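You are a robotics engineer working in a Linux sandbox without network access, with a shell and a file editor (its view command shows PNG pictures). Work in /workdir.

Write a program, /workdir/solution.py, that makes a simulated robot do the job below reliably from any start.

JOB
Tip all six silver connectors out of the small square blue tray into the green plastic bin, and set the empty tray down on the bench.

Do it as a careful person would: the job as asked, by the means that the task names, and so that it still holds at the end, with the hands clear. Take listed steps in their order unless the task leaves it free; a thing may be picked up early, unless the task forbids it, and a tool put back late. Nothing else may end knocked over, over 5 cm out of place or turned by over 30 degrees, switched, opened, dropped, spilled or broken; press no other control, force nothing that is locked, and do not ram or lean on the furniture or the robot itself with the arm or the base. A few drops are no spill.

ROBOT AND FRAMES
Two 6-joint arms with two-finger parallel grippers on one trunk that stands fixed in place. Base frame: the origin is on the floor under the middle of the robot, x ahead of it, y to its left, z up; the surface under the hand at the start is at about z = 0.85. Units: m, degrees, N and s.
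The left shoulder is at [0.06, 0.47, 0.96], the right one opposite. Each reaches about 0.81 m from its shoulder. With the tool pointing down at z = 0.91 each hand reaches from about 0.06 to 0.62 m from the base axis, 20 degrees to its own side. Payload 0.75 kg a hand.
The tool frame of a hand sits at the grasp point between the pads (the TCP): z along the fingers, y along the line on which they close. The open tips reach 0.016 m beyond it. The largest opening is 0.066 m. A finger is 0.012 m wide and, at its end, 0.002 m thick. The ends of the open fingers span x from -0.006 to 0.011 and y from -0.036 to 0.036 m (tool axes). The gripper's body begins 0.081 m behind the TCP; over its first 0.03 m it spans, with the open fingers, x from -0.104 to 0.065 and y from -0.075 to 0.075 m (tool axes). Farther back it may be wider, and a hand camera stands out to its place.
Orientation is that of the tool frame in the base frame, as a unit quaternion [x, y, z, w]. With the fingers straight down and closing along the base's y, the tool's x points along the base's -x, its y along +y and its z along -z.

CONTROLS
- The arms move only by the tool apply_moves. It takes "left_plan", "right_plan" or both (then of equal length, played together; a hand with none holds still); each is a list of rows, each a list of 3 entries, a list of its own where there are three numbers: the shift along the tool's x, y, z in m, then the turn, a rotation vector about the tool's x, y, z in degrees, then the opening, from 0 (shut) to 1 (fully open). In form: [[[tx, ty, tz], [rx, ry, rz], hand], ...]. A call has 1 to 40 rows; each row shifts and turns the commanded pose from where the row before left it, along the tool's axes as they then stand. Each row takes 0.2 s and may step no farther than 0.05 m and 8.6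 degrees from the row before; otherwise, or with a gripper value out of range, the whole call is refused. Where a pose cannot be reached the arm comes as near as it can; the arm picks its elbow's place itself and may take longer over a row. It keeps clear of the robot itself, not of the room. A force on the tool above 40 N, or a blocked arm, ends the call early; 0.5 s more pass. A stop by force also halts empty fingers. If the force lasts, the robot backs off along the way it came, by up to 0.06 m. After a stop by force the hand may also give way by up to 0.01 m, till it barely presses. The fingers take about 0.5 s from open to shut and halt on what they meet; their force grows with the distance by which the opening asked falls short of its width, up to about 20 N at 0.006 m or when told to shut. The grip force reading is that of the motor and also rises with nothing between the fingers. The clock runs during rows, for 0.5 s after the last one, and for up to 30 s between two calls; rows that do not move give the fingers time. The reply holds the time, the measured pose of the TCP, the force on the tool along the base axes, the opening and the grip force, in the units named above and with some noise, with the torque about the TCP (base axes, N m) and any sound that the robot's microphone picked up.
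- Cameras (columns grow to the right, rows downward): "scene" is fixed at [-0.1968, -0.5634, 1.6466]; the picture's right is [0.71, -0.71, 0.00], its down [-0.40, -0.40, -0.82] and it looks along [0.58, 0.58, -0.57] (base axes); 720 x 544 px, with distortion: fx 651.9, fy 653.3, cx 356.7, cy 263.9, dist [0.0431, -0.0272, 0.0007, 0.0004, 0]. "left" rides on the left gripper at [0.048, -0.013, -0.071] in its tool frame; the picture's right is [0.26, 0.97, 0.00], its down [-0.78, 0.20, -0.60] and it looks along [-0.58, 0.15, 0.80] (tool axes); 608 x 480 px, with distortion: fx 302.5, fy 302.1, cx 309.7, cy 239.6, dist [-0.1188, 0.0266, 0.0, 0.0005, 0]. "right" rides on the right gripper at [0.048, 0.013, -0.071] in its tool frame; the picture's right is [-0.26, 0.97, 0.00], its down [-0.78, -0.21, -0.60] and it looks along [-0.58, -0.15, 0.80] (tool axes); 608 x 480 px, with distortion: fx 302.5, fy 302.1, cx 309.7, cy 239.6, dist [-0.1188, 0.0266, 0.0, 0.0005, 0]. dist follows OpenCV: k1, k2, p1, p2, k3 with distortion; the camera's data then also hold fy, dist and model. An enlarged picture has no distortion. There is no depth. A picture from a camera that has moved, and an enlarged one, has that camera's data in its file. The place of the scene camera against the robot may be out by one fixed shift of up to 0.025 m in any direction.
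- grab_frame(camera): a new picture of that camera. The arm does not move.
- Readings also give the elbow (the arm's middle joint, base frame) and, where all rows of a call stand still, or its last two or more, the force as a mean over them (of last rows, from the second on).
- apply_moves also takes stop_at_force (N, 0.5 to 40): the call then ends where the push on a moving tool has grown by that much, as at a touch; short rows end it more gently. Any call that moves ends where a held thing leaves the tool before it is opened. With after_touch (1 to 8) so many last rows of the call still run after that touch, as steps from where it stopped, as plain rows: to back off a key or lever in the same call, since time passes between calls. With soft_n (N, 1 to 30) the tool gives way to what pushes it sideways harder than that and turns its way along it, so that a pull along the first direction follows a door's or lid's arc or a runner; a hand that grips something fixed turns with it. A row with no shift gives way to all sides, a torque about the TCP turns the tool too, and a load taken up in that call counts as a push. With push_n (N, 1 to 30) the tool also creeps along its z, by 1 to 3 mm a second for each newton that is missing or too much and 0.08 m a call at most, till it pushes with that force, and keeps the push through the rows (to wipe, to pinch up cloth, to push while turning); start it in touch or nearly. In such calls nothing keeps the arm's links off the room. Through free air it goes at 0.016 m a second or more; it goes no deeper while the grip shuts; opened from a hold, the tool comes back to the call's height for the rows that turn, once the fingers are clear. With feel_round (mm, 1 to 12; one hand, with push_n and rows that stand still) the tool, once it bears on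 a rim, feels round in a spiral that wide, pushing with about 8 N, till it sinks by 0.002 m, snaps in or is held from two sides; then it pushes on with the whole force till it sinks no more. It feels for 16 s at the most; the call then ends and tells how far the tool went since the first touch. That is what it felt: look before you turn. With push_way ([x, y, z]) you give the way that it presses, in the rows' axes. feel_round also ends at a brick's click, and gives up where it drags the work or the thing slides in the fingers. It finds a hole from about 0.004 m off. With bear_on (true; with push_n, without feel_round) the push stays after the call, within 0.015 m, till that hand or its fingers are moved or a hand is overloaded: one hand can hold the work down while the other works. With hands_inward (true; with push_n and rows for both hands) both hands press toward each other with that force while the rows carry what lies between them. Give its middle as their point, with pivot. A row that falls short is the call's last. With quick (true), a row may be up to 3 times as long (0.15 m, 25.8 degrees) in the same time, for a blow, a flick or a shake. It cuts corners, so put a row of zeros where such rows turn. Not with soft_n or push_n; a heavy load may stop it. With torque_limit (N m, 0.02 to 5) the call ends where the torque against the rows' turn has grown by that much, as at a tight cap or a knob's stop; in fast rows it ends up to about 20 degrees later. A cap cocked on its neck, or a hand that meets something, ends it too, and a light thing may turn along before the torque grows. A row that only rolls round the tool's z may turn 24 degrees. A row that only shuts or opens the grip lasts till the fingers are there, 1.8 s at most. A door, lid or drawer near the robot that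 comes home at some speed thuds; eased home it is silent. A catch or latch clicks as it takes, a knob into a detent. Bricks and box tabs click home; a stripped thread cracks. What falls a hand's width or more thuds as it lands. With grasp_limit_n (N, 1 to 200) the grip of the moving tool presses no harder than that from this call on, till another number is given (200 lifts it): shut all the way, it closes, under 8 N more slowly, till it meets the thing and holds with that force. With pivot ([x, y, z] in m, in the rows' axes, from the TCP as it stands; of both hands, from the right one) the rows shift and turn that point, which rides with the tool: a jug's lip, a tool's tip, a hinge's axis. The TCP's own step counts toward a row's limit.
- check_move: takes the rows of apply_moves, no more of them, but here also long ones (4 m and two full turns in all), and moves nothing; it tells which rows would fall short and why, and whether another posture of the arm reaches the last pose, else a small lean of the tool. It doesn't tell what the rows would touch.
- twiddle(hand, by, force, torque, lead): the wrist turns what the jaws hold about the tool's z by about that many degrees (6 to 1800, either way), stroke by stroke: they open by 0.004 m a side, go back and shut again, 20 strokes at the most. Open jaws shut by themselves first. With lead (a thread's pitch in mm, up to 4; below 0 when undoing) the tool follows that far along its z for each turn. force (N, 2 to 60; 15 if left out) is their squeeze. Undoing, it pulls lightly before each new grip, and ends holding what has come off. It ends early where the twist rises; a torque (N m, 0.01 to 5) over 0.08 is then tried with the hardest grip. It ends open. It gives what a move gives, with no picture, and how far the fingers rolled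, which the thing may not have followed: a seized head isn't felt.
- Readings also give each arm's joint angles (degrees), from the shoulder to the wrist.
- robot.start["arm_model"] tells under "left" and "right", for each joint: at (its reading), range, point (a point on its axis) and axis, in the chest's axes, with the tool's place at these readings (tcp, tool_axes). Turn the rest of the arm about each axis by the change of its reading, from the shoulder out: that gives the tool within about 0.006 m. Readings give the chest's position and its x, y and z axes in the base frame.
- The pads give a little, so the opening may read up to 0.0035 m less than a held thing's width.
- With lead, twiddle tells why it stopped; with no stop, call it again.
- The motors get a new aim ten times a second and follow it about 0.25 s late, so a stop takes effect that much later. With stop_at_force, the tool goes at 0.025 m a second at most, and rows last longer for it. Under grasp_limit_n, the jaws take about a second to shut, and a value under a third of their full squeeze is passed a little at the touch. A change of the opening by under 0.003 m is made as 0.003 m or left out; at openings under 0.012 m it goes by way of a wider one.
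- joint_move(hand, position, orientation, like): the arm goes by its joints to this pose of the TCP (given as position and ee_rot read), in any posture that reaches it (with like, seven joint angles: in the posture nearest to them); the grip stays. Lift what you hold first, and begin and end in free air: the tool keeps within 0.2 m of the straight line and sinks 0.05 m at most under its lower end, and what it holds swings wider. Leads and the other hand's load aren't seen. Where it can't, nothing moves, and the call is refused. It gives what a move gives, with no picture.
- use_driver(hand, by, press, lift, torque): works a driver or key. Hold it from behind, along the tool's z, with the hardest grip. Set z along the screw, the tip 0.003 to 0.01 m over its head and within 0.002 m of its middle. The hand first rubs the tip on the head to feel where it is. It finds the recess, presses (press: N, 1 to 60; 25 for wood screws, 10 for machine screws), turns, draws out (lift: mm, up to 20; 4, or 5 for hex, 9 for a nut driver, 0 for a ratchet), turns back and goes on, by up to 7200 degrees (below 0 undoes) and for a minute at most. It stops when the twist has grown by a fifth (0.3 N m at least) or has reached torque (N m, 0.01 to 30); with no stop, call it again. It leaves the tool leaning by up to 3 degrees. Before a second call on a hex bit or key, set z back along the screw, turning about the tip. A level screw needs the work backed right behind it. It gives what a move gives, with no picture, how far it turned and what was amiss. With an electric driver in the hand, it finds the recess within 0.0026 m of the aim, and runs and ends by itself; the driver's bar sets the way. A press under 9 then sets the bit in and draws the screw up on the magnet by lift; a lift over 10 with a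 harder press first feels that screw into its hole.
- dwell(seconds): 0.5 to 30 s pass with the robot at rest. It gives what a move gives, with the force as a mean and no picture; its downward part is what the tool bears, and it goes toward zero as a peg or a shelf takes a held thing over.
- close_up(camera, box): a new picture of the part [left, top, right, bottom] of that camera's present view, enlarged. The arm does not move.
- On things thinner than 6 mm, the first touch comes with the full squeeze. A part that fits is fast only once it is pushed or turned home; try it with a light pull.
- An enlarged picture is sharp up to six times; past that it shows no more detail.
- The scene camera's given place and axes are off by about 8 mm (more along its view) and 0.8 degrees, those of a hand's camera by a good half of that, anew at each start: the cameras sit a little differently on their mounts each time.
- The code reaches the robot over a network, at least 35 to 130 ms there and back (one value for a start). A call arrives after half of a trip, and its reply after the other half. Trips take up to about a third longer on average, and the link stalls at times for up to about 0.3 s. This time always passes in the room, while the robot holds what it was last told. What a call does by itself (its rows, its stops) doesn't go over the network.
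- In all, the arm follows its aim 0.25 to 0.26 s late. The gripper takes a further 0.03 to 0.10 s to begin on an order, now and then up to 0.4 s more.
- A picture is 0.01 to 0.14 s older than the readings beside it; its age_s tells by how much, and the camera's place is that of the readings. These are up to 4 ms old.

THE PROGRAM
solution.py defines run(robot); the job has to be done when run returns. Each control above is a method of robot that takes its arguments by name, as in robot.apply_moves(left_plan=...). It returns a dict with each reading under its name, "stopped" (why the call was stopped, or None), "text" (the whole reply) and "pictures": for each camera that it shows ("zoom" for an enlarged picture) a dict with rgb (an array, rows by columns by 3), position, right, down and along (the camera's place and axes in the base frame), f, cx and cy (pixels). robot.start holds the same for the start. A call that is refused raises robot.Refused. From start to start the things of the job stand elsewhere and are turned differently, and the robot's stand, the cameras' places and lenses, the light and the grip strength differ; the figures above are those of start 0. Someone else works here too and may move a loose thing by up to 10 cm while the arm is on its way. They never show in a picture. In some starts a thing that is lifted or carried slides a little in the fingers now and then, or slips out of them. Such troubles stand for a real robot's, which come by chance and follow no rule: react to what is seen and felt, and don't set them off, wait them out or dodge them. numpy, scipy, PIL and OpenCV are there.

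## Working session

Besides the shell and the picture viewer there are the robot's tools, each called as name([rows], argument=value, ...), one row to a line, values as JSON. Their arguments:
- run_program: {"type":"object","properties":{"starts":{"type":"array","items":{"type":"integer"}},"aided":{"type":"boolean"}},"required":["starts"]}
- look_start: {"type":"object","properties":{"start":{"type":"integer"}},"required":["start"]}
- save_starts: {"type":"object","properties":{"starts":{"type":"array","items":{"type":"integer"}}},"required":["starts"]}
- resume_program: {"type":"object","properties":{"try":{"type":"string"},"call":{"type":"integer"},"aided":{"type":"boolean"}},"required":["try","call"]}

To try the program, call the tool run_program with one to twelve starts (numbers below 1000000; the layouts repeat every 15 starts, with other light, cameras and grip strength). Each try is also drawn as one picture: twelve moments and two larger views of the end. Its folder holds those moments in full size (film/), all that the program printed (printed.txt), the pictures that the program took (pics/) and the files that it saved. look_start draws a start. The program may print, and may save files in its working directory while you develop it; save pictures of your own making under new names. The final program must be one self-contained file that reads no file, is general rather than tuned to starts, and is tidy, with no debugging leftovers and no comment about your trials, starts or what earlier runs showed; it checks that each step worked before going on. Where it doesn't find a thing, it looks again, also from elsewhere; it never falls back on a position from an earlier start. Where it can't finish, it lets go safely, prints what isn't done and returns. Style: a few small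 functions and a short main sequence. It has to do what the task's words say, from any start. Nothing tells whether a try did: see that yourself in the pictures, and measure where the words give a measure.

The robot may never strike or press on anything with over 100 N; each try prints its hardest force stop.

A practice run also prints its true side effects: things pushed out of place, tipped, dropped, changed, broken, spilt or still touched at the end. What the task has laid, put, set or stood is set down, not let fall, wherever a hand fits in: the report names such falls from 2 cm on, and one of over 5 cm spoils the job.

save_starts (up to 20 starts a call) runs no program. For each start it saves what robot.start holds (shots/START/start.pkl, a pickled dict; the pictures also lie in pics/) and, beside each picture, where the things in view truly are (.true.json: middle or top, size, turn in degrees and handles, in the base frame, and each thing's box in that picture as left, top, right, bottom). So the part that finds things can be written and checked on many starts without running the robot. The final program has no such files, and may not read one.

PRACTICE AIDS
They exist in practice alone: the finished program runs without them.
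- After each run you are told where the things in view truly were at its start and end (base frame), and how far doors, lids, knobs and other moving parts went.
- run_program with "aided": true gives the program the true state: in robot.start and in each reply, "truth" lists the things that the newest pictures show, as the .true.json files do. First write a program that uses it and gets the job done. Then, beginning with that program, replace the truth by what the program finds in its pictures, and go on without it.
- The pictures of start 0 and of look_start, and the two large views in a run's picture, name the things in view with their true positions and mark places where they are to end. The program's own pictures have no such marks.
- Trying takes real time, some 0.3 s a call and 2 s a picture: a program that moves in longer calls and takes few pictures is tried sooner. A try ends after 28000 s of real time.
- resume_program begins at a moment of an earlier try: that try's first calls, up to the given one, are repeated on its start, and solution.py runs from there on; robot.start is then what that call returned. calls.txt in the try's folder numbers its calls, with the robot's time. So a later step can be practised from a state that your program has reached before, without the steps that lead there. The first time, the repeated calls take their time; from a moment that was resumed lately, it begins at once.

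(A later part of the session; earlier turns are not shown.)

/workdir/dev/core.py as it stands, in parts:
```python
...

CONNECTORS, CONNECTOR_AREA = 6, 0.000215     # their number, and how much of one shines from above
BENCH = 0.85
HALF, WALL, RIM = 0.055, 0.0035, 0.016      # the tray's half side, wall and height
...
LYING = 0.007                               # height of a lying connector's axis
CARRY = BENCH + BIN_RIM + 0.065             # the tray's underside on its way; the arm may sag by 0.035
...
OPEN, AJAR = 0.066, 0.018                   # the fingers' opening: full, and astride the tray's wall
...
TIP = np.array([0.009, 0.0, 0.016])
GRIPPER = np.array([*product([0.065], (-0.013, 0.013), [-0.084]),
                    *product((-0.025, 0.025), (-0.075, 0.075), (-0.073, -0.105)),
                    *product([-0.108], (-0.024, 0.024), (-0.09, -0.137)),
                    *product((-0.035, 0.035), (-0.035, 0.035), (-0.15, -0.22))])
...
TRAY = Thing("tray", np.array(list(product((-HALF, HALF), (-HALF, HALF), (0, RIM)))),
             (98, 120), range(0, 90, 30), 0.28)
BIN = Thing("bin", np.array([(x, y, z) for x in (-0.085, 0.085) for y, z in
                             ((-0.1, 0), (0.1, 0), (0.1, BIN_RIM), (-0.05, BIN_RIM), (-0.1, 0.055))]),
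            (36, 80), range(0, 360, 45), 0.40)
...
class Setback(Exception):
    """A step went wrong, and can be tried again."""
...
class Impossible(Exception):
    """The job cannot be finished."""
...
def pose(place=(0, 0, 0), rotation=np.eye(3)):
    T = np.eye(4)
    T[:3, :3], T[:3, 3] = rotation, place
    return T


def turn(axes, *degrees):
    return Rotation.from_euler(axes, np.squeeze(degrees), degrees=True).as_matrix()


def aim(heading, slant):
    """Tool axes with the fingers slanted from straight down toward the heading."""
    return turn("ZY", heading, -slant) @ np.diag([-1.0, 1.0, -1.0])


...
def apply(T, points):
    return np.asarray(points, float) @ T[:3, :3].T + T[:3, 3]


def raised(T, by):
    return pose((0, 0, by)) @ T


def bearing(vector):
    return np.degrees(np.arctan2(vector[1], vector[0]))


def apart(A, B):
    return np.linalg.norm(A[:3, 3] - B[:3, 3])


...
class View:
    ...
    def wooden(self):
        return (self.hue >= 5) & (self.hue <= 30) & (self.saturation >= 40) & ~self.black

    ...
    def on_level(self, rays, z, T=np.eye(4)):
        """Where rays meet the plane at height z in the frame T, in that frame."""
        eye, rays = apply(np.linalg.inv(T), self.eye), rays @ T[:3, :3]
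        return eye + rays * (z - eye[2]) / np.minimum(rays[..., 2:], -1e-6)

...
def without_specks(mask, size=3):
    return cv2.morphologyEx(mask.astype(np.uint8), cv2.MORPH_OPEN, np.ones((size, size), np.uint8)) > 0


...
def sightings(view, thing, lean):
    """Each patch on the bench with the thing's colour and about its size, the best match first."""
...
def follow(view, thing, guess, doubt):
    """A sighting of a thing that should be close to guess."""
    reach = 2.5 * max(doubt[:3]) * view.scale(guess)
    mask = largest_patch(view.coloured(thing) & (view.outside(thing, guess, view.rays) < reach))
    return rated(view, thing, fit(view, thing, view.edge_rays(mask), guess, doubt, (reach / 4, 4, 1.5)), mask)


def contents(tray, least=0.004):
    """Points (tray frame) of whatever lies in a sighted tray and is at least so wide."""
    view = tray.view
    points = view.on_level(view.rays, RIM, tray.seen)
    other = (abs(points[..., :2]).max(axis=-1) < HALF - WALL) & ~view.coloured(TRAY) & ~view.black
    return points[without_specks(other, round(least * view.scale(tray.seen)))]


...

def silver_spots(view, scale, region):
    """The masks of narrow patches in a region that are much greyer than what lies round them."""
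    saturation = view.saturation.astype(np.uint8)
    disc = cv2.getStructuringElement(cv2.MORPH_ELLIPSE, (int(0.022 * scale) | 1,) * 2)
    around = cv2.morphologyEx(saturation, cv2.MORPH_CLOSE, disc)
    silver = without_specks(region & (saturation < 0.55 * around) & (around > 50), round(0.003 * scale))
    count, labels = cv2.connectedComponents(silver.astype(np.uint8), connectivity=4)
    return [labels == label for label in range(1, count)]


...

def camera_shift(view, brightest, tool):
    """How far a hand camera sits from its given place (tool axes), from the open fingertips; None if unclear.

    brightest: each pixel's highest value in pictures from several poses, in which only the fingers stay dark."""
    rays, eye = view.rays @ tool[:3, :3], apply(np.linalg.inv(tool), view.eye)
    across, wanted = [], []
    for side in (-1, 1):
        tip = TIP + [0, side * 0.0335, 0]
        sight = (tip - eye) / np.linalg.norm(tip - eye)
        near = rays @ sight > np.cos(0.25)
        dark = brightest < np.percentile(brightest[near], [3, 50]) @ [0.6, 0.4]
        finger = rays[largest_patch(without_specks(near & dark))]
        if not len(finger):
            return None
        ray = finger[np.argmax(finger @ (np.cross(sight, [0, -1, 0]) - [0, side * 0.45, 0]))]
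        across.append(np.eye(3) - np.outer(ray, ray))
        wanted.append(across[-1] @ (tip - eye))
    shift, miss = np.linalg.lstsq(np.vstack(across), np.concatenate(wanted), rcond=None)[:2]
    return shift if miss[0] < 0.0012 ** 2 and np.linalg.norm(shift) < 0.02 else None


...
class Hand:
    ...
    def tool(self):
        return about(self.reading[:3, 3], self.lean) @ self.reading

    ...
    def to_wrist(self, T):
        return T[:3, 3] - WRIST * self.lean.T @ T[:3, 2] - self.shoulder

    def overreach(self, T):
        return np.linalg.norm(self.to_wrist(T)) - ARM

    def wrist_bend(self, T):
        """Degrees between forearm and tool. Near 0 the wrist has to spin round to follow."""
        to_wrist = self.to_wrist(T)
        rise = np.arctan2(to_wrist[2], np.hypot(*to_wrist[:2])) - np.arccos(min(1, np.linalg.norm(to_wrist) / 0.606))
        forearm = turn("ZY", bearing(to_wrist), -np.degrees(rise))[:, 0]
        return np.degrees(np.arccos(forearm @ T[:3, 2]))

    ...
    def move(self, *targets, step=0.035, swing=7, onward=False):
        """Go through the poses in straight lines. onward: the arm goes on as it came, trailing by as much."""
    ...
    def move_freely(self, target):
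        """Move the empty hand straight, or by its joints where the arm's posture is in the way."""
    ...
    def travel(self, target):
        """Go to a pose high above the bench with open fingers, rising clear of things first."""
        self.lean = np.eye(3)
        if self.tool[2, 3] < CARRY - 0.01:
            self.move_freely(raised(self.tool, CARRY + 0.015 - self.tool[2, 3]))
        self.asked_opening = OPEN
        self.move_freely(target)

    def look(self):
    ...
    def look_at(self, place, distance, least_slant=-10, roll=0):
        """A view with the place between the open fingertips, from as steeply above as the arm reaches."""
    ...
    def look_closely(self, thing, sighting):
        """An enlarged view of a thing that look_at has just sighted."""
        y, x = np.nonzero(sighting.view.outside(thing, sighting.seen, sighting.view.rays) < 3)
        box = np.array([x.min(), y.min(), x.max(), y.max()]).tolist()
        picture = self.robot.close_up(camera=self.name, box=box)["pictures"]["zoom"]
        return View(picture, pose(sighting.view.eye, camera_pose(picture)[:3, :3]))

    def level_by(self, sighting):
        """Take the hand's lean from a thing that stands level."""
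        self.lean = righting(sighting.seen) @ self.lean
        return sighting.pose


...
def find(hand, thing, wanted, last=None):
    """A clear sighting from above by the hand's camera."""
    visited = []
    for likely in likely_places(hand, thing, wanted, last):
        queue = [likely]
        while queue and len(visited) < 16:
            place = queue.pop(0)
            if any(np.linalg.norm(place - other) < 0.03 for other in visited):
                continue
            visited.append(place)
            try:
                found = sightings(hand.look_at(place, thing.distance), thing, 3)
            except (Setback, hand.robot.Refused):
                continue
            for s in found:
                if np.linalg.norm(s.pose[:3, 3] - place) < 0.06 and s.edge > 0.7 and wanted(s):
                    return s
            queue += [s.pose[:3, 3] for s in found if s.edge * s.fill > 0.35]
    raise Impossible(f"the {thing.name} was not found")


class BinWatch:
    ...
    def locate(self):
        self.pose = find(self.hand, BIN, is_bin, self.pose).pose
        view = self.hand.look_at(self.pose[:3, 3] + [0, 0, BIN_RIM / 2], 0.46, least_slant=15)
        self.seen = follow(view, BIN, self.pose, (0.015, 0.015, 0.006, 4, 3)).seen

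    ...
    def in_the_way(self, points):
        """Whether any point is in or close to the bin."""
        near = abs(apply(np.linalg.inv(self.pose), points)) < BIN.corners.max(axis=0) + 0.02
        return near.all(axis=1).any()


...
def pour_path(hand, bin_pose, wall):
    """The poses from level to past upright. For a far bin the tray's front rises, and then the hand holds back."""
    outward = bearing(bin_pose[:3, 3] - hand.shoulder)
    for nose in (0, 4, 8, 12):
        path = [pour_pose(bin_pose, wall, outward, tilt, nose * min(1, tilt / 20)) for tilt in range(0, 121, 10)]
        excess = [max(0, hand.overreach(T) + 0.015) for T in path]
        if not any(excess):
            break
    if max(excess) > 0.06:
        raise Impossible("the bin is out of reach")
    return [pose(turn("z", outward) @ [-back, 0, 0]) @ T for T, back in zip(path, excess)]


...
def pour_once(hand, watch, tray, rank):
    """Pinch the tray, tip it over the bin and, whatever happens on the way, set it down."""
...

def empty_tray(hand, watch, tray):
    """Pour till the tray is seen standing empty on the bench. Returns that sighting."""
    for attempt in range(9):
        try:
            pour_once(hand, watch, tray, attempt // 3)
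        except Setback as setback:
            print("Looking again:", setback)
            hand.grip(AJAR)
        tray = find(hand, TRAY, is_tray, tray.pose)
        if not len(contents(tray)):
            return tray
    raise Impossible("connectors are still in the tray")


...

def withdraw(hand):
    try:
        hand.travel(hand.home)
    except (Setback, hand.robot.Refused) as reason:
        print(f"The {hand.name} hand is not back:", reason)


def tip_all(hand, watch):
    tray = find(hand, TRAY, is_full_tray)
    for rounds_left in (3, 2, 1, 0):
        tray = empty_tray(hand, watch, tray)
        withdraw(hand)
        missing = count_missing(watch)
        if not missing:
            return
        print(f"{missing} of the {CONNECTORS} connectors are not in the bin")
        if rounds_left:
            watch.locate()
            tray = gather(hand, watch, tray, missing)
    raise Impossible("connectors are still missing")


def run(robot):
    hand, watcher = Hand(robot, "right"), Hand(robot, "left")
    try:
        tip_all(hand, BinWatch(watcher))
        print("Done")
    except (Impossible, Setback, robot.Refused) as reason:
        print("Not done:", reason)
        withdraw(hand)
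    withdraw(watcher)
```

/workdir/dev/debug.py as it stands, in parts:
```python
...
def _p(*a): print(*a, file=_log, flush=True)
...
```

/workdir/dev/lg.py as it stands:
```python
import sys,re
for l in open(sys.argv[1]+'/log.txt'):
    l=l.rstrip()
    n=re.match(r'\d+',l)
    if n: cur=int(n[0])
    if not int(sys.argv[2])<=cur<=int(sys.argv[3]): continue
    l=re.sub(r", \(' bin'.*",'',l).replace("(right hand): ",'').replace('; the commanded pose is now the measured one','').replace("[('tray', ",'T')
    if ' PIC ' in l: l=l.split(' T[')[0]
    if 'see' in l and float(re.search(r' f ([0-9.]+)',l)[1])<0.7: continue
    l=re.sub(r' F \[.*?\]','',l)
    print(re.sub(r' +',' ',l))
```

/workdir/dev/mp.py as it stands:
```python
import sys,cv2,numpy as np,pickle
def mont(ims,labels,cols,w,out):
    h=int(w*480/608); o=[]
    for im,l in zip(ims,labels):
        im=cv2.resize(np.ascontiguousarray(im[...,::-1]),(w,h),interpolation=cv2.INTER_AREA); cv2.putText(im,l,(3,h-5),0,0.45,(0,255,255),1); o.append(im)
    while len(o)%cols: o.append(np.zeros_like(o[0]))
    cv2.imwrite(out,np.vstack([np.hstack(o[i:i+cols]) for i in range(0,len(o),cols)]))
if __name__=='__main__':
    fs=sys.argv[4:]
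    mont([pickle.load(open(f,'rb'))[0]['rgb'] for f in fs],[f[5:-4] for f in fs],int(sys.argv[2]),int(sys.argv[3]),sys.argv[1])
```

```bash
cd /workdir; python - <<'E'
s=open('dev/core.py').read()
def rep(a,b):
    global s
    assert s.count(a)==1,(s.count(a),a)
    s=s.replace(a,b)
rep('CONNECTORS, CONNECTOR_AREA = 6, 0.000215     # their number, and how much of one shines from above\n',
    'CONNECTORS, CONNECTOR_AREA = 6, 0.00026     # their number, and the outline of one from above\n')
i=s.index('def silver_spots'); j=s.index('def camera_shift')
s=s[:i]+'''def silver_spots(view, T, region):
    """Narrow patches, much greyer than the surface at T round them: each one's mask and its size in connectors."""
    saturation, scale = view.saturation.astype(np.uint8), view.scale(T)
    disc = cv2.getStructuringElement(cv2.MORPH_ELLIPSE, (int(0.022 * scale) | 1,) * 2)
    around = cv2.morphologyEx(saturation, cv2.MORPH_CLOSE, disc)
    silver = without_specks(region & (saturation < 0.55 * around) & (around > 50), round(0.003 * scale))
    count, labels = cv2.connectedComponents(silver.astype(np.uint8), connectivity=4)
    for label in range(1, count):
        outline = cv2.convexHull(np.argwhere(labels == label).astype(np.int32))
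        yield labels == label, cv2.contourArea(outline) / scale ** 2 / CONNECTOR_AREA


def count_connectors(view, bin_pose):
    """How many connectors lie on the bin's floor; those that touch go by their size."""
    floor = (abs(view.on_level(view.rays, 0.01, bin_pose)) < BIN.corners.max(axis=0) + 0.002).all(axis=-1)
    return sum(max(1, round(size)) for _, size in silver_spots(view, raised(bin_pose, 0.01), floor) if size > 0.35)


def strays(view, place, within):
    """The connectors on the bare bench near a place, the nearest first, each as its points."""
    points, found = view.on_level(view.rays, BENCH + LYING), []
    for spot, size in silver_spots(view, pose(place), ~view.black):
        stray = points[spot]
        if np.linalg.norm(stray.mean(axis=0) - place) < within and 0.25 < size < 5 and np.ptp(stray, axis=0).max() < 0.07:
            gap = cv2.distanceTransform((~spot).astype(np.uint8), cv2.DIST_L2, 3) / view.scale(pose(place))
            ring = (gap > 0.003) & (gap < 0.012) & ~view.black
            if view.wooden()[ring].sum() > 0.4 * ring.sum():
                found.append(stray)
    return sorted(found, key=lambda stray: np.linalg.norm(stray.mean(axis=0) - place))


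'''+s[j:]
rep('''    def wrist_bend(self, T):''','''    def drawn_in(self, T, spare=0.0):
        """The pose, drawn level toward the shoulder if the arm has not so much reach to spare."""
        return pose(turn("z", bearing(self.to_wrist(T))) @ [-1.1 * max(0, self.overreach(T) + spare), 0, 0]) @ T

    def wrist_bend(self, T):''')
rep('''        self.lean = np.eye(3)
        if self.tool[2, 3] < CARRY - 0.01:
            self.move_freely(raised(self.tool, CARRY + 0.015 - self.tool[2, 3]))
''','''        if self.tool[2, 3] < CARRY - 0.01:
            self.move_freely(self.drawn_in(raised(self.tool, CARRY + 0.015 - self.tool[2, 3])))
''')
rep('''        excess = [max(0, hand.overreach(T) + 0.015) for T in path]
        if not any(excess):
            break
    if max(excess) > 0.06:
        raise Impossible("the bin is out of reach")
    return [pose(turn("z", outward) @ [-back, 0, 0]) @ T for T, back in zip(path, excess)]
''','''        overreach = max(map(hand.overreach, path))
        if overreach < -0.015:
            break
    if overreach > 0.04:
        raise Impossible("the bin is out of reach")
    return [hand.drawn_in(T, 0.015) for T in path]
''')
rep('''            visited.append(place)
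            try:
                found = sightings(hand.look_at(place, thing.distance), thing, 3)
            except (Setback, hand.robot.Refused):
                continue
            for s in found:
                if np.linalg.norm(s.pose[:3, 3] - place) < 0.06 and s.edge > 0.7 and wanted(s):
                    return s
''','''            try:
                found = sightings(hand.look_at(place, thing.distance), thing, 3)
            except (Setback, hand.robot.Refused):
                continue
            visited.append(place)
            for s in found:
                if np.linalg.norm(s.pose[:3, 3] - place) < 0.06 and s.edge > 0.7 and wanted(s):
                    hand.level_by(s)
                    return s
''')
i=s.index('def empty_tray'); j=s.index('def withdraw')
s=s[:i]+'''def spot_stray(hand, tray, place, tried):
    """A view and the points of a connector near a place that shows there from two viewpoints; or None."""
    for stray in strays(hand.look_at(place, TRAY.distance), place, 0.14):
        middle = stray.mean(axis=0)
        in_tray = abs(apply(np.linalg.inv(tray), middle)).max() < HALF
        if not in_tray and sum(np.linalg.norm(middle - other) < 0.02 for other in tried) < 3:
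            view = hand.look_at(middle, TRAY.distance)
            for again in strays(view, middle, 0.015):
                return view, again
    return None


def choose_stray_grip(hand, watch, view, stray, goal, rank):
    """The tool's pose from a stray's middle, and the opening: fingers clear of its neighbours, gripper to the front."""
    middle, options = stray.mean(axis=0), []
    others = view.on_level(view.rays, BENCH + LYING)[~view.wooden() & ~view.black] - middle
    for heading, slant in product(range(-60, 121, 15), (25, 40)):
        level, axes = turn("z", heading), aim(heading, slant)
        grip = pose(level @ [-0.002, 0, -LYING] - axes @ TIP, axes)
        way = [pose(place + [0, 0, up]) @ grip for place in (middle, goal) for up in (0, 0.05)]
        if any(hand.overreach(T) > 0 or hand.wrist_bend(T) > 100 or watch.in_the_way(apply(T, GRIPPER)) for T in way):
            continue
        half_width = abs((stray - middle) @ level[:, 1]).max()
        x, y, _ = (others @ level).T
        under_fingers = np.sum((abs(x + 0.003) < 0.012) & (abs(abs(y) - half_width - 0.01) < 0.008))
        overhang = max(x for x, _, z in apply(grip, GRIPPER) if z < 0.12)
        cost = under_fingers / view.scale(pose(middle)) ** 2 / 0.00004 + half_width / 0.006 + overhang / 0.04
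        options.append((cost, grip, 2 * half_width + 0.016))
    if not options:
        raise Setback("a connector lies out of reach on the bench")
    return sorted(options, key=lambda option: option[0])[3 * rank % len(options)][1:]


def pick_up(hand, middle, grip, opening):
    """Come down on a connector, looking at each stage, and shut the fingers on it. Returns where it lay."""
    ahead, place = turn("z", bearing(grip[:3, 2]))[:, 0], middle
    hand.asked_opening = opening
    hand.move(hand.drawn_in(raised(pose(middle) @ grip, 0.16)))
    for stage, (back, up) in enumerate(((0.02, 0.065), (0.01, 0.04), (0.005, 0.025))):
        hand.move(raised(pose(place - back * ahead) @ grip, up), step=0.015, onward=stage > 0)
        near = strays(hand.look(), place, 0.04)
        if not near:
            raise Setback("the connector is no longer where it was")
        # From so low, a connector that stands on end seems to lie farther ahead.
        place = near[0].mean(axis=0)
        place -= max(0, (place - middle) @ ahead - 0.006) * ahead
    hand.move(raised(pose(place) @ grip, -0.006), step=0.007, onward=True)
    hand.grip(0)
    if hand.opening < 0.005:
        raise Setback("the fingers did not get the connector")
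    return place


def return_stray(hand, watch, tray, view, stray, rank):
    """Pick a connector off the bench and lay it on a free spot in the tray."""
    taken = contents(tray)
    goal = apply(tray.pose, max(product((0, -0.024, 0.024), (0, -0.024, 0.024), [WALL + LYING]),
                                key=lambda spot: np.linalg.norm(taken - spot, axis=1).min(initial=0.03)))
    grip, opening = choose_stray_grip(hand, watch, view, stray, goal, rank)
    try:
        place = pick_up(hand, stray.mean(axis=0), grip, opening)
        hand.move(raised(pose(place) @ grip, 0.06), raised(pose(goal) @ grip, 0.06), step=0.02)
        hand.move(raised(pose(goal) @ grip, 0.002), step=0.01, onward=True)
    finally:
        hand.grip(hand.opening + 0.008)


def gather(hand, watch, tray):
    """Search round the tray and on the way to the bin, and lay each spilt connector back in the tray."""
    tray, tried = find(hand, TRAY, is_tray, tray.pose), []
    way = pose(tray.pose[:3, 3], turn("z", bearing(watch.pose[:3, 3] - tray.pose[:3, 3])))
    for along, aside in product(np.arange(-0.1, apart(way, watch.pose) - 0.05, 0.13), (0, 0.1, -0.1)):
        while len(tried) < 3 * CONNECTORS:
            try:
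                found = spot_stray(hand, tray.pose, apply(way, (along, aside, 0)), tried)
            except (Setback, hand.robot.Refused):
                break
            if found is None:
                break
            middle = found[1].mean(axis=0)
            try:
                return_stray(hand, watch, tray, *found, sum(np.linalg.norm(middle - other) < 0.02 for other in tried))
            except Setback as setback:
                print("Looking again:", setback)
            tried.append(middle)
            tray = find(hand, TRAY, is_tray, tray.pose)
    return find(hand, TRAY, is_tray, tray.pose)


def empty_tray(hand, watch, tray):
    """Pour till the tray is seen standing empty on the bench. Returns that sighting."""
    for attempt in range(9):
        try:
            pour_once(hand, watch, tray, attempt // 3)
            tray = find(hand, TRAY, is_tray, tray.pose)
        except Setback as setback:
            print("Looking again:", setback)
            hand.grip(AJAR)
            tray = gather(hand, watch, tray)
        if not len(contents(tray)):
            return tray
    raise Impossible("connectors are still in the tray")


def count_missing(watch):
    """How many connectors are not seen in the bin, with the camera swung round to look straight down into it."""
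    missing = CONNECTORS
    for distance in (0.39, 0.35):
        view = watch.hand.look_at(watch.pose[:3, 3], distance, least_slant=25, roll=-160)
        sighting = follow(view, BIN, watch.pose, (0.015, 0.015, 0.006, 4, 3))
        missing = min(missing, CONNECTORS - count_connectors(watch.hand.look_closely(BIN, sighting), sighting.seen))
        if missing <= 0:
            return 0
    return missing


'''+s[j:]
i=s.index('def tip_all'); j=s.index('def run(')
s=s[:i]+'''def tip_all(hand, watch):
    tray = find(hand, TRAY, is_full_tray)
    for _ in range(3):
        tray = empty_tray(hand, watch, tray)
        withdraw(hand)
        missing = count_missing(watch)
        if not missing:
            return
        watch.locate()
        tray = gather(hand, watch, tray)
        if not len(contents(tray)):
            break
    raise Impossible(f"{missing} of the {CONNECTORS} connectors are not seen in the bin")


'''+s[j:]
open('dev/core.py','w').write(s)
E
cat > dev/stage.py <<'E'

_carry = carry_to_bin
_staged = []
def carry_to_bin(hand, watch, place, wall):
    if not _staged:
        _staged.append(1)
        rng = np.random.default_rng(int(abs(place[0, 3]) * 1e6))
        up = raised(place, CARRY - BENCH); hand.move(up, step=0.02, swing=5)
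        end = pour_path(hand, watch.pose, wall)[0]; f = rng.uniform(0.0, 0.4)
        mid = lambda f: pose(up[:3, 3] + f * (end[:3, 3] - up[:3, 3]), up[:3, :3] @ Rotation.from_rotvec(f * Rotation.from_matrix(up[:3, :3].T @ end[:3, :3]).as_rotvec()).as_matrix())
        hand.move(mid(f), step=0.025, swing=5)
        hand.asked_opening = 0.006
        hand.move(mid(f + 0.2), step=0.025, swing=5); hand.grip(0.006)
        _p('STAGED', round(f, 2), [(x['centre'], x['tilt']) for x in hand.robot.truth if x['name'] in ('camera connector', 'screws tray')])
        raise Setback('staged drop')
    return _carry(hand, watch, place, wall)
E
cat dev/core.py dev/debug.py dev/stage.py > solution.py; python -c "import solution"; rm -f log.txt
```

```text
(no output)
```

run_program(starts=[61,62,63,64], aided=true)

```text
start 61: the program ran to its end; ended at 114 s after 96 calls; force stops 0; side effects: none; picture: runs/019_start61/film.png
truly, at the start (base frame, m): screws tray middle [0.35, -0.05, 0.858], turned -180.0 degrees; returns bin middle [0.293, 0.222, 0.905], turned 144.0 degrees; camera connector middle [0.375, -0.028, 0.867], turned -180.0 degrees; camera connector middle [0.35, -0.028, 0.867], turned -180.0 degrees; camera connector middle [0.325, -0.028, 0.867], turned -180.0 degrees; camera connector middle [0.375, -0.072, 0.867], turned -180.0 degrees; camera connector middle [0.35, -0.072, 0.867], turned -180.0 degrees; camera connector middle [0.325, -0.072, 0.867], turned -180.0 degrees; hub box middle [0.515, -0.515, 0.865], turned -90.0 degrees; solid state drive box middle [0.507, -0.355, 0.861], turned 0.0 degrees; scan station power switch middle [0.593, -0.365, 0.892], turned to 50.0 degrees (shut 0.0, open 50.0); adapter box middle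 [0.515, 0.075, 0.899], turned 0.0 degrees; packed stamp middle [0.485, -0.715, 0.883], turned -90.0 degrees; memory stick box middle [0.508, 0.275, 0.858], turned 0.0 degrees; stock terminal 0 key middle [0.631, -0.509, 0.883], slid to -0.0 (shut 0.0, open 0.004); order carton first long flap middle [0.637, 0.06, 1.007], turned to 100.6 degrees (shut 0.0, open 105.0)
truly, at the end (base frame, m): screws tray middle [0.341, 0.037, 0.858], turned -162.0 degrees; returns bin middle [0.293, 0.222, 0.905], turned 144.0 degrees; camera connector middle [0.279, 0.289, 0.86], turned -116.0 degrees; camera connector middle [0.265, 0.277, 0.86], turned 61.0 degrees; camera connector middle [0.292, 0.331, 0.86], turned 61.0 degrees; camera connector middle [0.222, 0.249, 0.867], turned 63.0 degrees; camera connector middle [0.201, 0.184, 0.86], turned 36.0 degrees; camera connector middle [0.302, 0.224, 0.86], turned 13.0 degrees; hub box middle [0.515, -0.515, 0.865], turned -90.0 degrees; solid state drive box middle [0.507, -0.355, 0.861], turned 0.0 degrees; scan station power switch middle [0.593, -0.365, 0.892], turned to 50.0 degrees (shut 0.0, open 50.0); packed stamp middle [0.485, -0.715, 0.883], turned -90.0 degrees; adapter box middle [0.515, 0.075, 0.899], turned 0.0 degrees; stock terminal 0 key middle [0.631, -0.509, 0.883], slid to -0.0 (shut 0.0, open 0.004); memory stick box middle [0.508, 0.275, 0.858], turned 0.0 degrees; hand scanner scan key middle [0.592, -0.654, 0.883], slid to -0.0 (shut 0.0, open 0.004)
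truly, parts that move: scan station power switch turns from 0 (shut) to 50 (open) degrees: 50 at the start, 50 to 50 on the way, 50 at the end; stock terminal 0 key slides from 0 (shut) to 4 (open) mm: -0 at the start, -0 to -0 on the way, -0 at the end; order carton first long flap turns from 0 (shut) to 105 (open) degrees: 100.6 at the start, 100.6 to 100.6 on the way, 100.6 at the end; hand scanner scan key slides from 0 (shut) to 4 (open) mm: -0 at the start, -0 to -0 on the way, -0 at the end; stock terminal 1 key slides from 0 (shut) to 4 (open) mm: -0 at the start, -0 to -0 on the way, -0 at the end; stock terminal 2 key slides from 0 (shut) to 4 (open) mm: -0 at the start, -0 to -0 on the way, -0 at the end; order carton second end flap turns from 0 (shut) to 105 (open) degrees: 109.5 at the start, 109.5 to 109.5 on the way, 109.5 at the end; parcel scale power switch turns from 0 (shut) to 50 (open) degrees: 50 at the start, 50 to 50 on the way, 50 at the end
Looking again: staged drop
Looking again: a connector lies out of reach on the bench
Looking again: a connector lies out of reach on the bench
Looking again: a connector lies out of reach on the bench
Done

start 62: the program ran to its end; ended at 154 s after 116 calls; force stops 1, the hardest at 40 N; side effects: none; picture: runs/019_start62/film.png
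truly, at the start (base frame, m): screws tray middle [0.4, -0.15, 0.858], turned -180.0 degrees; returns bin middle [0.39, 0.14, 0.905], turned -20.0 degrees; camera connector middle [0.425, -0.128, 0.867], turned -180.0 degrees; camera connector middle [0.4, -0.128, 0.867], turned -180.0 degrees; camera connector middle [0.375, -0.128, 0.867], turned -180.0 degrees; camera connector middle [0.425, -0.172, 0.867], turned -180.0 degrees; camera connector middle [0.4, -0.172, 0.867], turned -180.0 degrees; camera connector middle [0.375, -0.172, 0.867], turned -180.0 degrees; charger box middle [0.565, 0.395, 0.91], turned -86.0 degrees; solid state drive box middle [0.557, -0.455, 0.861], turned 0.0 degrees; mouse box middle [0.57, 0.545, 0.875], turned 0.0 degrees; hub box middle [0.565, -0.615, 0.865], turned -90.0 degrees; battery box middle [0.565, 0.285, 0.877], turned -96.0 degrees; scan station power switch middle [0.643, -0.465, 0.892], turned to 50.0 degrees (shut 0.0, open 50.0)
truly, at the end (base frame, m): screws tray middle [0.405, -0.134, 0.858], turned -178.0 degrees; returns bin middle [0.39, 0.14, 0.905], turned -20.0 degrees; camera connector middle [0.36, 0.063, 0.86], turned 25.0 degrees; camera connector middle [0.299, 0.083, 0.86], turned -108.0 degrees; camera connector middle [0.431, 0.069, 0.86], turned 28.0 degrees; camera connector middle [0.46, 0.178, 0.867], turned -141.0 degrees; camera connector middle [0.327, 0.157, 0.86], turned -13.0 degrees; camera connector middle [0.407, 0.067, 0.86], turned 53.0 degrees; charger box middle [0.565, 0.395, 0.91], turned -86.0 degrees; mouse box middle [0.57, 0.545, 0.875], turned 0.0 degrees; solid state drive box middle [0.557, -0.455, 0.861], turned 0.0 degrees; hub box middle [0.565, -0.615,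 0.865], turned -90.0 degrees; battery box middle [0.565, 0.285, 0.877], turned -96.0 degrees; scan station power switch middle [0.643, -0.465, 0.892], turned to 50.0 degrees (shut 0.0, open 50.0)
truly, parts that move: scan station power switch turns from 0 (shut) to 50 (open) degrees: 50 at the start, 50 to 50 on the way, 50 at the end; parcel scale power switch turns from 0 (shut) to 50 (open) degrees: 50 at the start, 50 to 50 on the way, 50 at the end; parcel scale tare key slides from 0 (shut) to 4 (open) mm: -0 at the start, -0 to -0 on the way, -0 at the end; order carton first long flap turns from 0 (shut) to 105 (open) degrees: 100.6 at the start, 100.6 to 100.6 on the way, 100.6 at the end; order carton second end flap turns from 0 (shut) to 105 (open) degrees: 109.5 at the start, 109.5 to 109.5 on the way, 109.5 at the end; order carton first end flap turns from 0 (shut) to 105 (open) degrees: 109.6 at the start, 109.6 to 109.6 on the way, 109.6 at the end; order carton second long flap turns from 0 (shut) to 105 (open) degrees: 100.8 at the start, 100.8 to 100.8 on the way, 100.8 at the end
Looking again: staged drop
Looking again: the connector is no longer where it was
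Looking again: the connector is no longer where it was
Looking again: stopped in row 4 (right hand): the force on the tool passed its limit at 40 N (the readings are from after the stop); the commanded pose is now the measured one
Done

start 63: the program ran to its end; ended at 67 s after 62 calls; force stops 0; side effects: none; picture: runs/019_start63/film.png
truly, at the start (base frame, m): screws tray middle [0.4, -0.05, 0.858], turned -180.0 degrees; returns bin middle [0.398, 0.166, 0.905], turned 179.0 degrees; camera connector middle [0.425, -0.028, 0.867], turned -180.0 degrees; camera connector middle [0.4, -0.028, 0.867], turned -180.0 degrees; camera connector middle [0.375, -0.028, 0.867], turned -180.0 degrees; camera connector middle [0.425, -0.072, 0.867], turned -180.0 degrees; camera connector middle [0.4, -0.072, 0.867], turned -180.0 degrees; camera connector middle [0.375, -0.072, 0.867], turned -180.0 degrees; charger box middle [0.565, 0.495, 0.91], turned -86.0 degrees; battery box middle [0.565, 0.385, 0.877], turned -96.0 degrees; hub box middle [0.565, -0.515, 0.865], turned -90.0 degrees; solid state drive box middle [0.557, -0.355, 0.861], turned 0.0 degrees; mouse box middle [0.57, 0.645, 0.875], turned 0.0 degrees; packed stamp middle [0.535, -0.715, 0.883], turned -90.0 degrees; memory stick box middle [0.558, 0.275, 0.858], turned 0.0 degrees; scan station power switch middle [0.643, -0.365, 0.892], turned to 50.0 degrees (shut 0.0, open 50.0)
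truly, at the end (base frame, m): screws tray middle [0.398, -0.074, 0.858], turned -180.0 degrees; returns bin middle [0.398, 0.166, 0.905], turned 179.0 degrees; camera connector middle [0.424, -0.039, 0.867], turned -165.0 degrees; camera connector middle [0.398, -0.032, 0.866], turned -172.0 degrees; camera connector middle [0.357, -0.035, 0.865], turned 133.0 degrees; camera connector middle [0.423, -0.073, 0.86], turned 179.0 degrees; camera connector middle [0.399, -0.063, 0.86], turned 179.0 degrees; camera connector middle [0.374, -0.073, 0.86], turned -177.0 degrees; charger box middle [0.565, 0.495, 0.91], turned -86.0 degrees; hub box middle [0.565, -0.515, 0.865], turned -90.0 degrees; battery box middle [0.565, 0.385, 0.877], turned -96.0 degrees; solid state drive box middle [0.557, -0.355, 0.861], turned 0.0 degrees; mouse box middle [0.57, 0.645, 0.875], turned 0.0 degrees; packed stamp middle [0.535, -0.715, 0.883], turned -90.0 degrees; memory stick box middle [0.558, 0.275, 0.858], turned 0.0 degrees; scan station power switch middle [0.643, -0.365, 0.892], turned to 50.0 degrees (shut 0.0, open 50.0)
truly, parts that move: scan station power switch turns from 0 (shut) to 50 (open) degrees: 50 at the start, 50 to 50 on the way, 50 at the end; order carton first long flap turns from 0 (shut) to 105 (open) degrees: 100.6 at the start, 100.6 to 100.6 on the way, 100.6 at the end; parcel scale power switch turns from 0 (shut) to 50 (open) degrees: 50 at the start, 50 to 50 on the way, 50 at the end; order carton second end flap turns from 0 (shut) to 105 (open) degrees: 109.5 at the start, 109.5 to 109.5 on the way, 109.5 at the end; order carton first end flap turns from 0 (shut) to 105 (open) degrees: 109.6 at the start, 109.6 to 109.6 on the way, 109.6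 at the end; stock terminal 1 key slides from 0 (shut) to 4 (open) mm: -0 at the start, -0 to -0 on the way, -0 at the end; stock terminal 0 key slides from 0 (shut) to 4 (open) mm: -0 at the start, -0 to -0 on the way, -0 at the end; stock terminal 4 key slides from 0 (shut) to 4 (open) mm: -0 at the start, -0 to -0 on the way, -0 at the end
Looking again: stopped in row 8 (right hand): the held thing left the tool; the commanded pose is now the measured one
Not done: the tray was not found

start 64: the program ran to its end; ended at 113 s after 86 calls; force stops 0; side effects: none; picture: runs/019_start64/film.png
truly, at the start (base frame, m): screws tray middle [0.55, -0.25, 0.858], turned -180.0 degrees; returns bin middle [0.483, 0.092, 0.905], turned 89.0 degrees; camera connector middle [0.575, -0.228, 0.867], turned -180.0 degrees; camera connector middle [0.55, -0.228, 0.867], turned -180.0 degrees; camera connector middle [0.525, -0.228, 0.867], turned -180.0 degrees; camera connector middle [0.575, -0.272, 0.867], turned -180.0 degrees; camera connector middle [0.55, -0.272, 0.867], turned -180.0 degrees; camera connector middle [0.525, -0.272, 0.867], turned -180.0 degrees
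truly, at the end (base frame, m): screws tray middle [0.528, -0.133, 0.858], turned -169.0 degrees; returns bin middle [0.483, 0.092, 0.905], turned 89.0 degrees; camera connector middle [0.554, 0.137, 0.86], turned 128.0 degrees; camera connector middle [0.425, 0.142, 0.86], turned -47.0 degrees; camera connector middle [0.419, 0.088, 0.86], turned -8.0 degrees; camera connector middle [0.486, 0.089, 0.86], turned -147.0 degrees; camera connector middle [0.554, 0.159, 0.86], turned -69.0 degrees; camera connector middle [0.453, 0.025, 0.86], turned 91.0 degrees
truly, parts that move: order carton first long flap turns from 0 (shut) to 105 (open) degrees: 100.6 at the start, 100.6 to 100.6 on the way, 100.6 at the end; order carton second end flap turns from 0 (shut) to 105 (open) degrees: 109.5 at the start, 109.5 to 109.5 on the way, 109.5 at the end; parcel scale power switch turns from 0 (shut) to 50 (open) degrees: 50 at the start, 50 to 50 on the way, 50 at the end; parcel scale tare key slides from 0 (shut) to 4 (open) mm: -0 at the start, -0 to -0 on the way, -0 at the end; order carton first end flap turns from 0 (shut) to 105 (open) degrees: 109.6 at the start, 109.6 to 109.6 on the way, 109.6 at the end
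Looking again: staged drop
Done
```

```bash
cd /workdir; python dev/lg.py runs/019_start63 19 30; grep STAGED runs/019*/log.txt; python dev/lg.py runs/019_start62 22 80 | grep -v "see \|PIC" | cut -c1-130 | sed 's/ T\[.*//'; python dev/mp.py dev/zm.png 2 700 runs/019_start63/p02{3,4}.pkl $(ls runs/019_start63/p02[2-9].pkl | head -1) 2>&1 | tail -1; ls runs/019_start63/p02*
```

```text
19 23.4 r carry_to_bin 10 [0.3983, -0.1064, 0.9792] trail [ 0 -2 -65] o 0.0 stopped in row 8 the held thing left the tool T[0.398, -0.074, 0.858], -180.0, 0)
20 24.9 r grip 3 [0.3983, -0.1068, 0.9793] trail [0 0 0] o 0.0179 T[0.398, -0.074, 0.858], -180.0, 0)
21 25.9 r find 2 [0.3982, -0.1076, 1.0235] trail [ 0 -1 -16] o 0.0179 T[0.398, -0.074, 0.858], -180.0, 0)
22 28.8 r find 11 [0.3468, -0.075, 1.043] trail [-1 -1 3] o 0.0659 T[0.398, -0.074, 0.858], -180.0, 0)
23 PIC right find
 see tray [ 0.3958 -0.073 0.8524] yaw 89.3 lean [-0.9 -0.9] e 0.77 f 0.86 tip [ -9.6 56.3 175. ]
24 30.4 r spot_stray 3 [0.3577, -0.1731, 1.0332] trail [ 1 4 -9] o 0.0659 T[0.398, -0.074, 0.858], -180.0, 0)
25 PIC right spot_stray
26 31.9 r spot_stray 3 [0.2617, -0.1844, 1.0384] trail [ 4 2 -4] o 0.0659 T[0.398, -0.074, 0.858], -180.0, 0)
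27 PIC right spot_stray
28 34.1 r spot_stray 6 [0.4412, -0.1789, 1.0435] trail [-1 0 4] o 0.0659 T[0.398, -0.074, 0.858], -180.0, 0)
29 PIC right spot_stray
30 36.0 r spot_stray 5 [0.3463, -0.0695, 1.0431] trail [ 1 -2 3] o 0.0659 T[0.398, -0.074, 0.858], -180.0, 0)
runs/019_start61/log.txt:STAGED 0.38 [([0.338, 0.037, 0.858], 0), ([0.355, 0.063, 0.867], 0), ([0.339, 0.078, 0.86], 96), ([0.308, 0.048, 0.867], 0), ([0.386, 0.012, 0.86], 97), ([0.345, 0.016, 0.867], 0), ([0.322, 0.01, 0.867], 0)]
runs/019_start62/log.txt:STAGED 0.09 [([0.405, -0.135, 0.858], 0), ([0.429, -0.112, 0.867], 0), ([0.405, -0.113, 0.867], 0), ([0.399, -0.128, 0.86], 97), ([0.447, -0.163, 0.866], 63), ([0.405, -0.157, 0.867], 0), ([0.398, -0.177, 0.86], 97)]
runs/019_start64/log.txt:STAGED 0.4 [([0.527, -0.131, 0.858], 0), ([0.547, -0.106, 0.867], 0), ([0.52, -0.092, 0.866], 64), ([0.499, -0.115, 0.867], 0), ([0.572, -0.16, 0.86], 97), ([0.532, -0.152, 0.867], 0), ([0.509, -0.155, 0.867], 0)]
22 26.1 r grip 3 [0.4243, -0.1438, 1.0437] trail [ 0 -4 -2] o 0.006
STAGED 0.09 [([0.405, -0.135, 0.858], 0), ([0.429, -0.112, 0.867], 0), ([0.405, -0.113, 0.867], 0), ([0.399, -0.128, 0.86], 97), (
23 27.5 r grip 3 [0.4244, -0.1433, 1.0443] trail [ 0 -4 -1] o 0.018
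24 30.1 r find 10 [0.3564, -0.1614, 1.0397] trail [-1 0 -1] o 0.066
26 32.0 r spot_stray 3 [0.3712, -0.2398, 1.0309] trail [ 2 2 -11] o 0.066
28 33.6 r spot_stray 3 [0.272, -0.2518, 1.0364] trail [ 3 0 -5] o 0.066
30 35.7 r spot_stray 6 [0.4671, -0.2339, 1.04] trail [-2 1 -1] o 0.066
32 37.6 r spot_stray 5 [0.3679, -0.1224, 1.0259] trail [ 3 -1 -16] o 0.066
34 39.1 r spot_stray 3 [0.2704, -0.1312, 1.0297] trail [ 4 1 -12] o 0.066
36 41.0 r spot_stray 5 [0.4362, -0.1346, 1.039] trail [-3 -1 -1] o 0.066
 stray [ 0.627 -0.085] err [180 78 -9] area 271 in tool [-179 -82 182]
38 42.5 r spot_stray 3 [0.5105, -0.133, 1.0202] trail [ 0 2 -20] o 0.066
 stray [ 0.617 -0.077] err [170 86 -9] area 362 in tool [-64 -13 192]
 sgrip closing 105 slant 40 open 0.030
40 44.2 r pick_up 4 [0.5908, -0.0965, 1.0242] trail [-2 -2 -4] o 0.03
41 46.2 r pick_up 7 [0.6009, -0.0875, 0.9601] trail [ 9 -3 27] o 0.0293
43 47.9 r grip 3 [0.6009, -0.0877, 0.9599] trail [ 9 -4 27] o 0.0367
44 49.3 r find 4 [0.5968, -0.0891, 1.0187] trail [ 0 2 -21] o 0.0373
45 51.7 r find 9 [0.3717, -0.1474, 1.0277] trail [ 6 2 -14] o 0.066
47 53.3 r spot_stray 3 [0.435, -0.1343, 1.0395] trail [-4 -1 0] o 0.066
 stray [ 0.628 -0.081] err [181 82 -9] area 267 in tool [-185 -80 181]
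49 54.8 r spot_stray 3 [0.512, -0.1283, 1.0195] trail [ 1 3 -20] o 0.066
 stray [ 0.618 -0.074] err [171 89 -9] area 358 in tool [-63 -14 191]
 sgrip closing 150 slant 40 open 0.057
51 56.9 r pick_up 5 [0.5865, -0.094, 1.0244] trail [-1 0 -4] o 0.057
52 58.9 r pick_up 7 [0.6066, -0.0931, 0.9647] trail [ 2 3 32] o 0.0572
54 60.6 r grip 3 [0.608, -0.0938, 0.964] trail [ 3 3 31] o 0.0654
55 62.0 r find 4 [0.5997, -0.0992, 1.0073] trail [ 3 0 -33] o 0.0653
56 64.2 r find 8 [0.3705, -0.1455, 1.0269] trail [ 6 4 -15] o 0.0653
58 65.8 r spot_stray 3 [0.4362, -0.1351, 1.0384] trail [-3 -1 -2] o 0.0653
 stray [ 0.627 -0.08 ] err [180 83 -9] area 304 in tool [-184 -77 180]
60 67.4 r spot_stray 3 [0.5115, -0.129, 1.0193] trail [ 1 2 -21] o 0.0653
 stray [ 0.617 -0.074] err [188 38 -10] area 390 in tool [-63 -14 191]
 sgrip closing 135 slant 40 open 0.047
62 69.1 r pick_up 4 [0.5955, -0.0878, 1.0232] trail [-3 -1 -5] o 0.0473
63 71.2 r pick_up 7 [0.6036, -0.0896, 0.9628] trail [ 5 2 30] o 0.0471
 stray [ 0.634 -0.056] err [205 56 -10] area 143 in tool [ 40 3 108]
65 72.9 r pick_up 4 [0.6143, -0.0875, 0.9627] trail [11 -3 85] o 0.0473 stopped in row 4 the force on the tool passed its limit at
66 74.3 r grip 3 [0.6145, -0.0882, 0.9633] trail [ 0 -1 1] o 0.0551
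67 75.5 r find 3 [0.6127, -0.0883, 1.0227] trail [ -1 0 -17] o 0.0553
68 77.9 r find 8 [0.365, -0.1484, 1.0336] trail [ 1 1 -8] o 0.066
70 79.6 r spot_stray 3 [0.4333, -0.1356, 1.0452] trail [-5 -2 5] o 0.066
 stray [ 0.63 -0.079] err [183 84 -9] area 305 in tool [-187 -80 189]
72 81.5 r spot_stray 5 [0.3325, -0.0394, 1.0274] trail [ -2 -2 -13] o 0.066
74 83.0 r spot_stray 3 [0.2561, -0.0251, 1.0445] trail [-1 -3 5] o 0.066
 stray [0.211 0.062] err [-194 175 -10] area 136 in tool [-72 82 181]
 stray [0.199 0.033] err [-206 146 -10] area 66 in tool [-40 79 184]
 stray [0.222 0.104] err [-183 217 -10] area 183 in tool [-113 91 178]
76 84.4 r spot_stray 3 [0.1678, 0.0051, 1.0261] trail [ -2 0 -14] o 0.066
78 85.5 r spot_stray 1 [0.1611, -0.0108, 1.0339] trail [ -1 -1 -10] o 0.066
80 87.0 r spot_stray 2 [0.1713, 0.029, 1.0416] trail [-5 -2 2] o 0.066
FileNotFoundError: [Errno 2] No such file or directory: 'runs/019_start63/p024.pkl'
runs/019_start63/p023.pkl
runs/019_start63/p025.pkl
runs/019_start63/p027.pkl
runs/019_start63/p029.pkl
```

```bash
cd /workdir; python dev/lg.py runs/019_start63 38 62 | grep "see \|PIC" | cut -c1-100; python dev/mp.py dev/zm.png 2 700 runs/019_start63/p023.pkl runs/019_start63/p0$(grep "PIC right find" runs/019_start63/log.txt | sed -n 3p | cut -d' ' -f1).pkl runs/019_start62/p039.pkl runs/019_start62/p075.pkl
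```

```text
39 PIC right spot_stray
41 PIC right spot_stray
43 PIC right spot_stray
45 PIC right find
 see tray [ 0.3941 -0.0737 0.852 ] yaw -0.8 lean [ 0.2 -0.7] e 0.66 f 0.86 tip [-54.1 -25.1 160.3]
46 PIC scene likely_places
 see tray [ 0.3952 -0.046 0.8522] yaw 89.7 lean [-0.2 0. ] e 0.74 f 0.87 tip [-50.4 55. 161.6]
48 PIC right find
 see tray [ 0.3959 -0.0726 0.8508] yaw -1.1 lean [ 0.1 -0.9] e 0.67 f 0.87 tip [-92.7 -94.2 168.4]
50 PIC right find
 see tray [ 0.3971 -0.0664 0.8551] yaw 89.4 lean [-1. -0.8] e 0.67 f 0.87 tip [-106.5 -44.4 172.4]
52 PIC right find
 see tray [ 0.3951 -0.0736 0.8537] yaw -1.0 lean [-0.1 0.4] e 0.70 f 0.84 tip [-105. 20.2 163.8]
54 PIC right find
56 PIC right find
 see tray [ 0.4054 -0.0704 0.8502] yaw 88.9 lean [ 0.6 -0.4] e 1.00 f 0.90 tip [-230.1 99.9 172.4]
58 PIC right find
 see tray [ 0.403 -0.0721 0.8523] yaw -0.4 lean [ 0.4 -0.7] e 0.76 f 0.93 tip [ 64.8 -223.1 178.5]
 see tray [ 0.5563 -0.3621 0.8549] yaw 88.9 lean [-1.9 -1.1] e 0.64 f 0.79 tip [ 65.4 91.2 175.7]
60 PIC right find
 see tray [ 0.5551 -0.3638 0.8611] yaw -1.2 lean [-1.3 -2.2] e 0.93 f 0.78 tip [-62.3 12.9 153.7]
```

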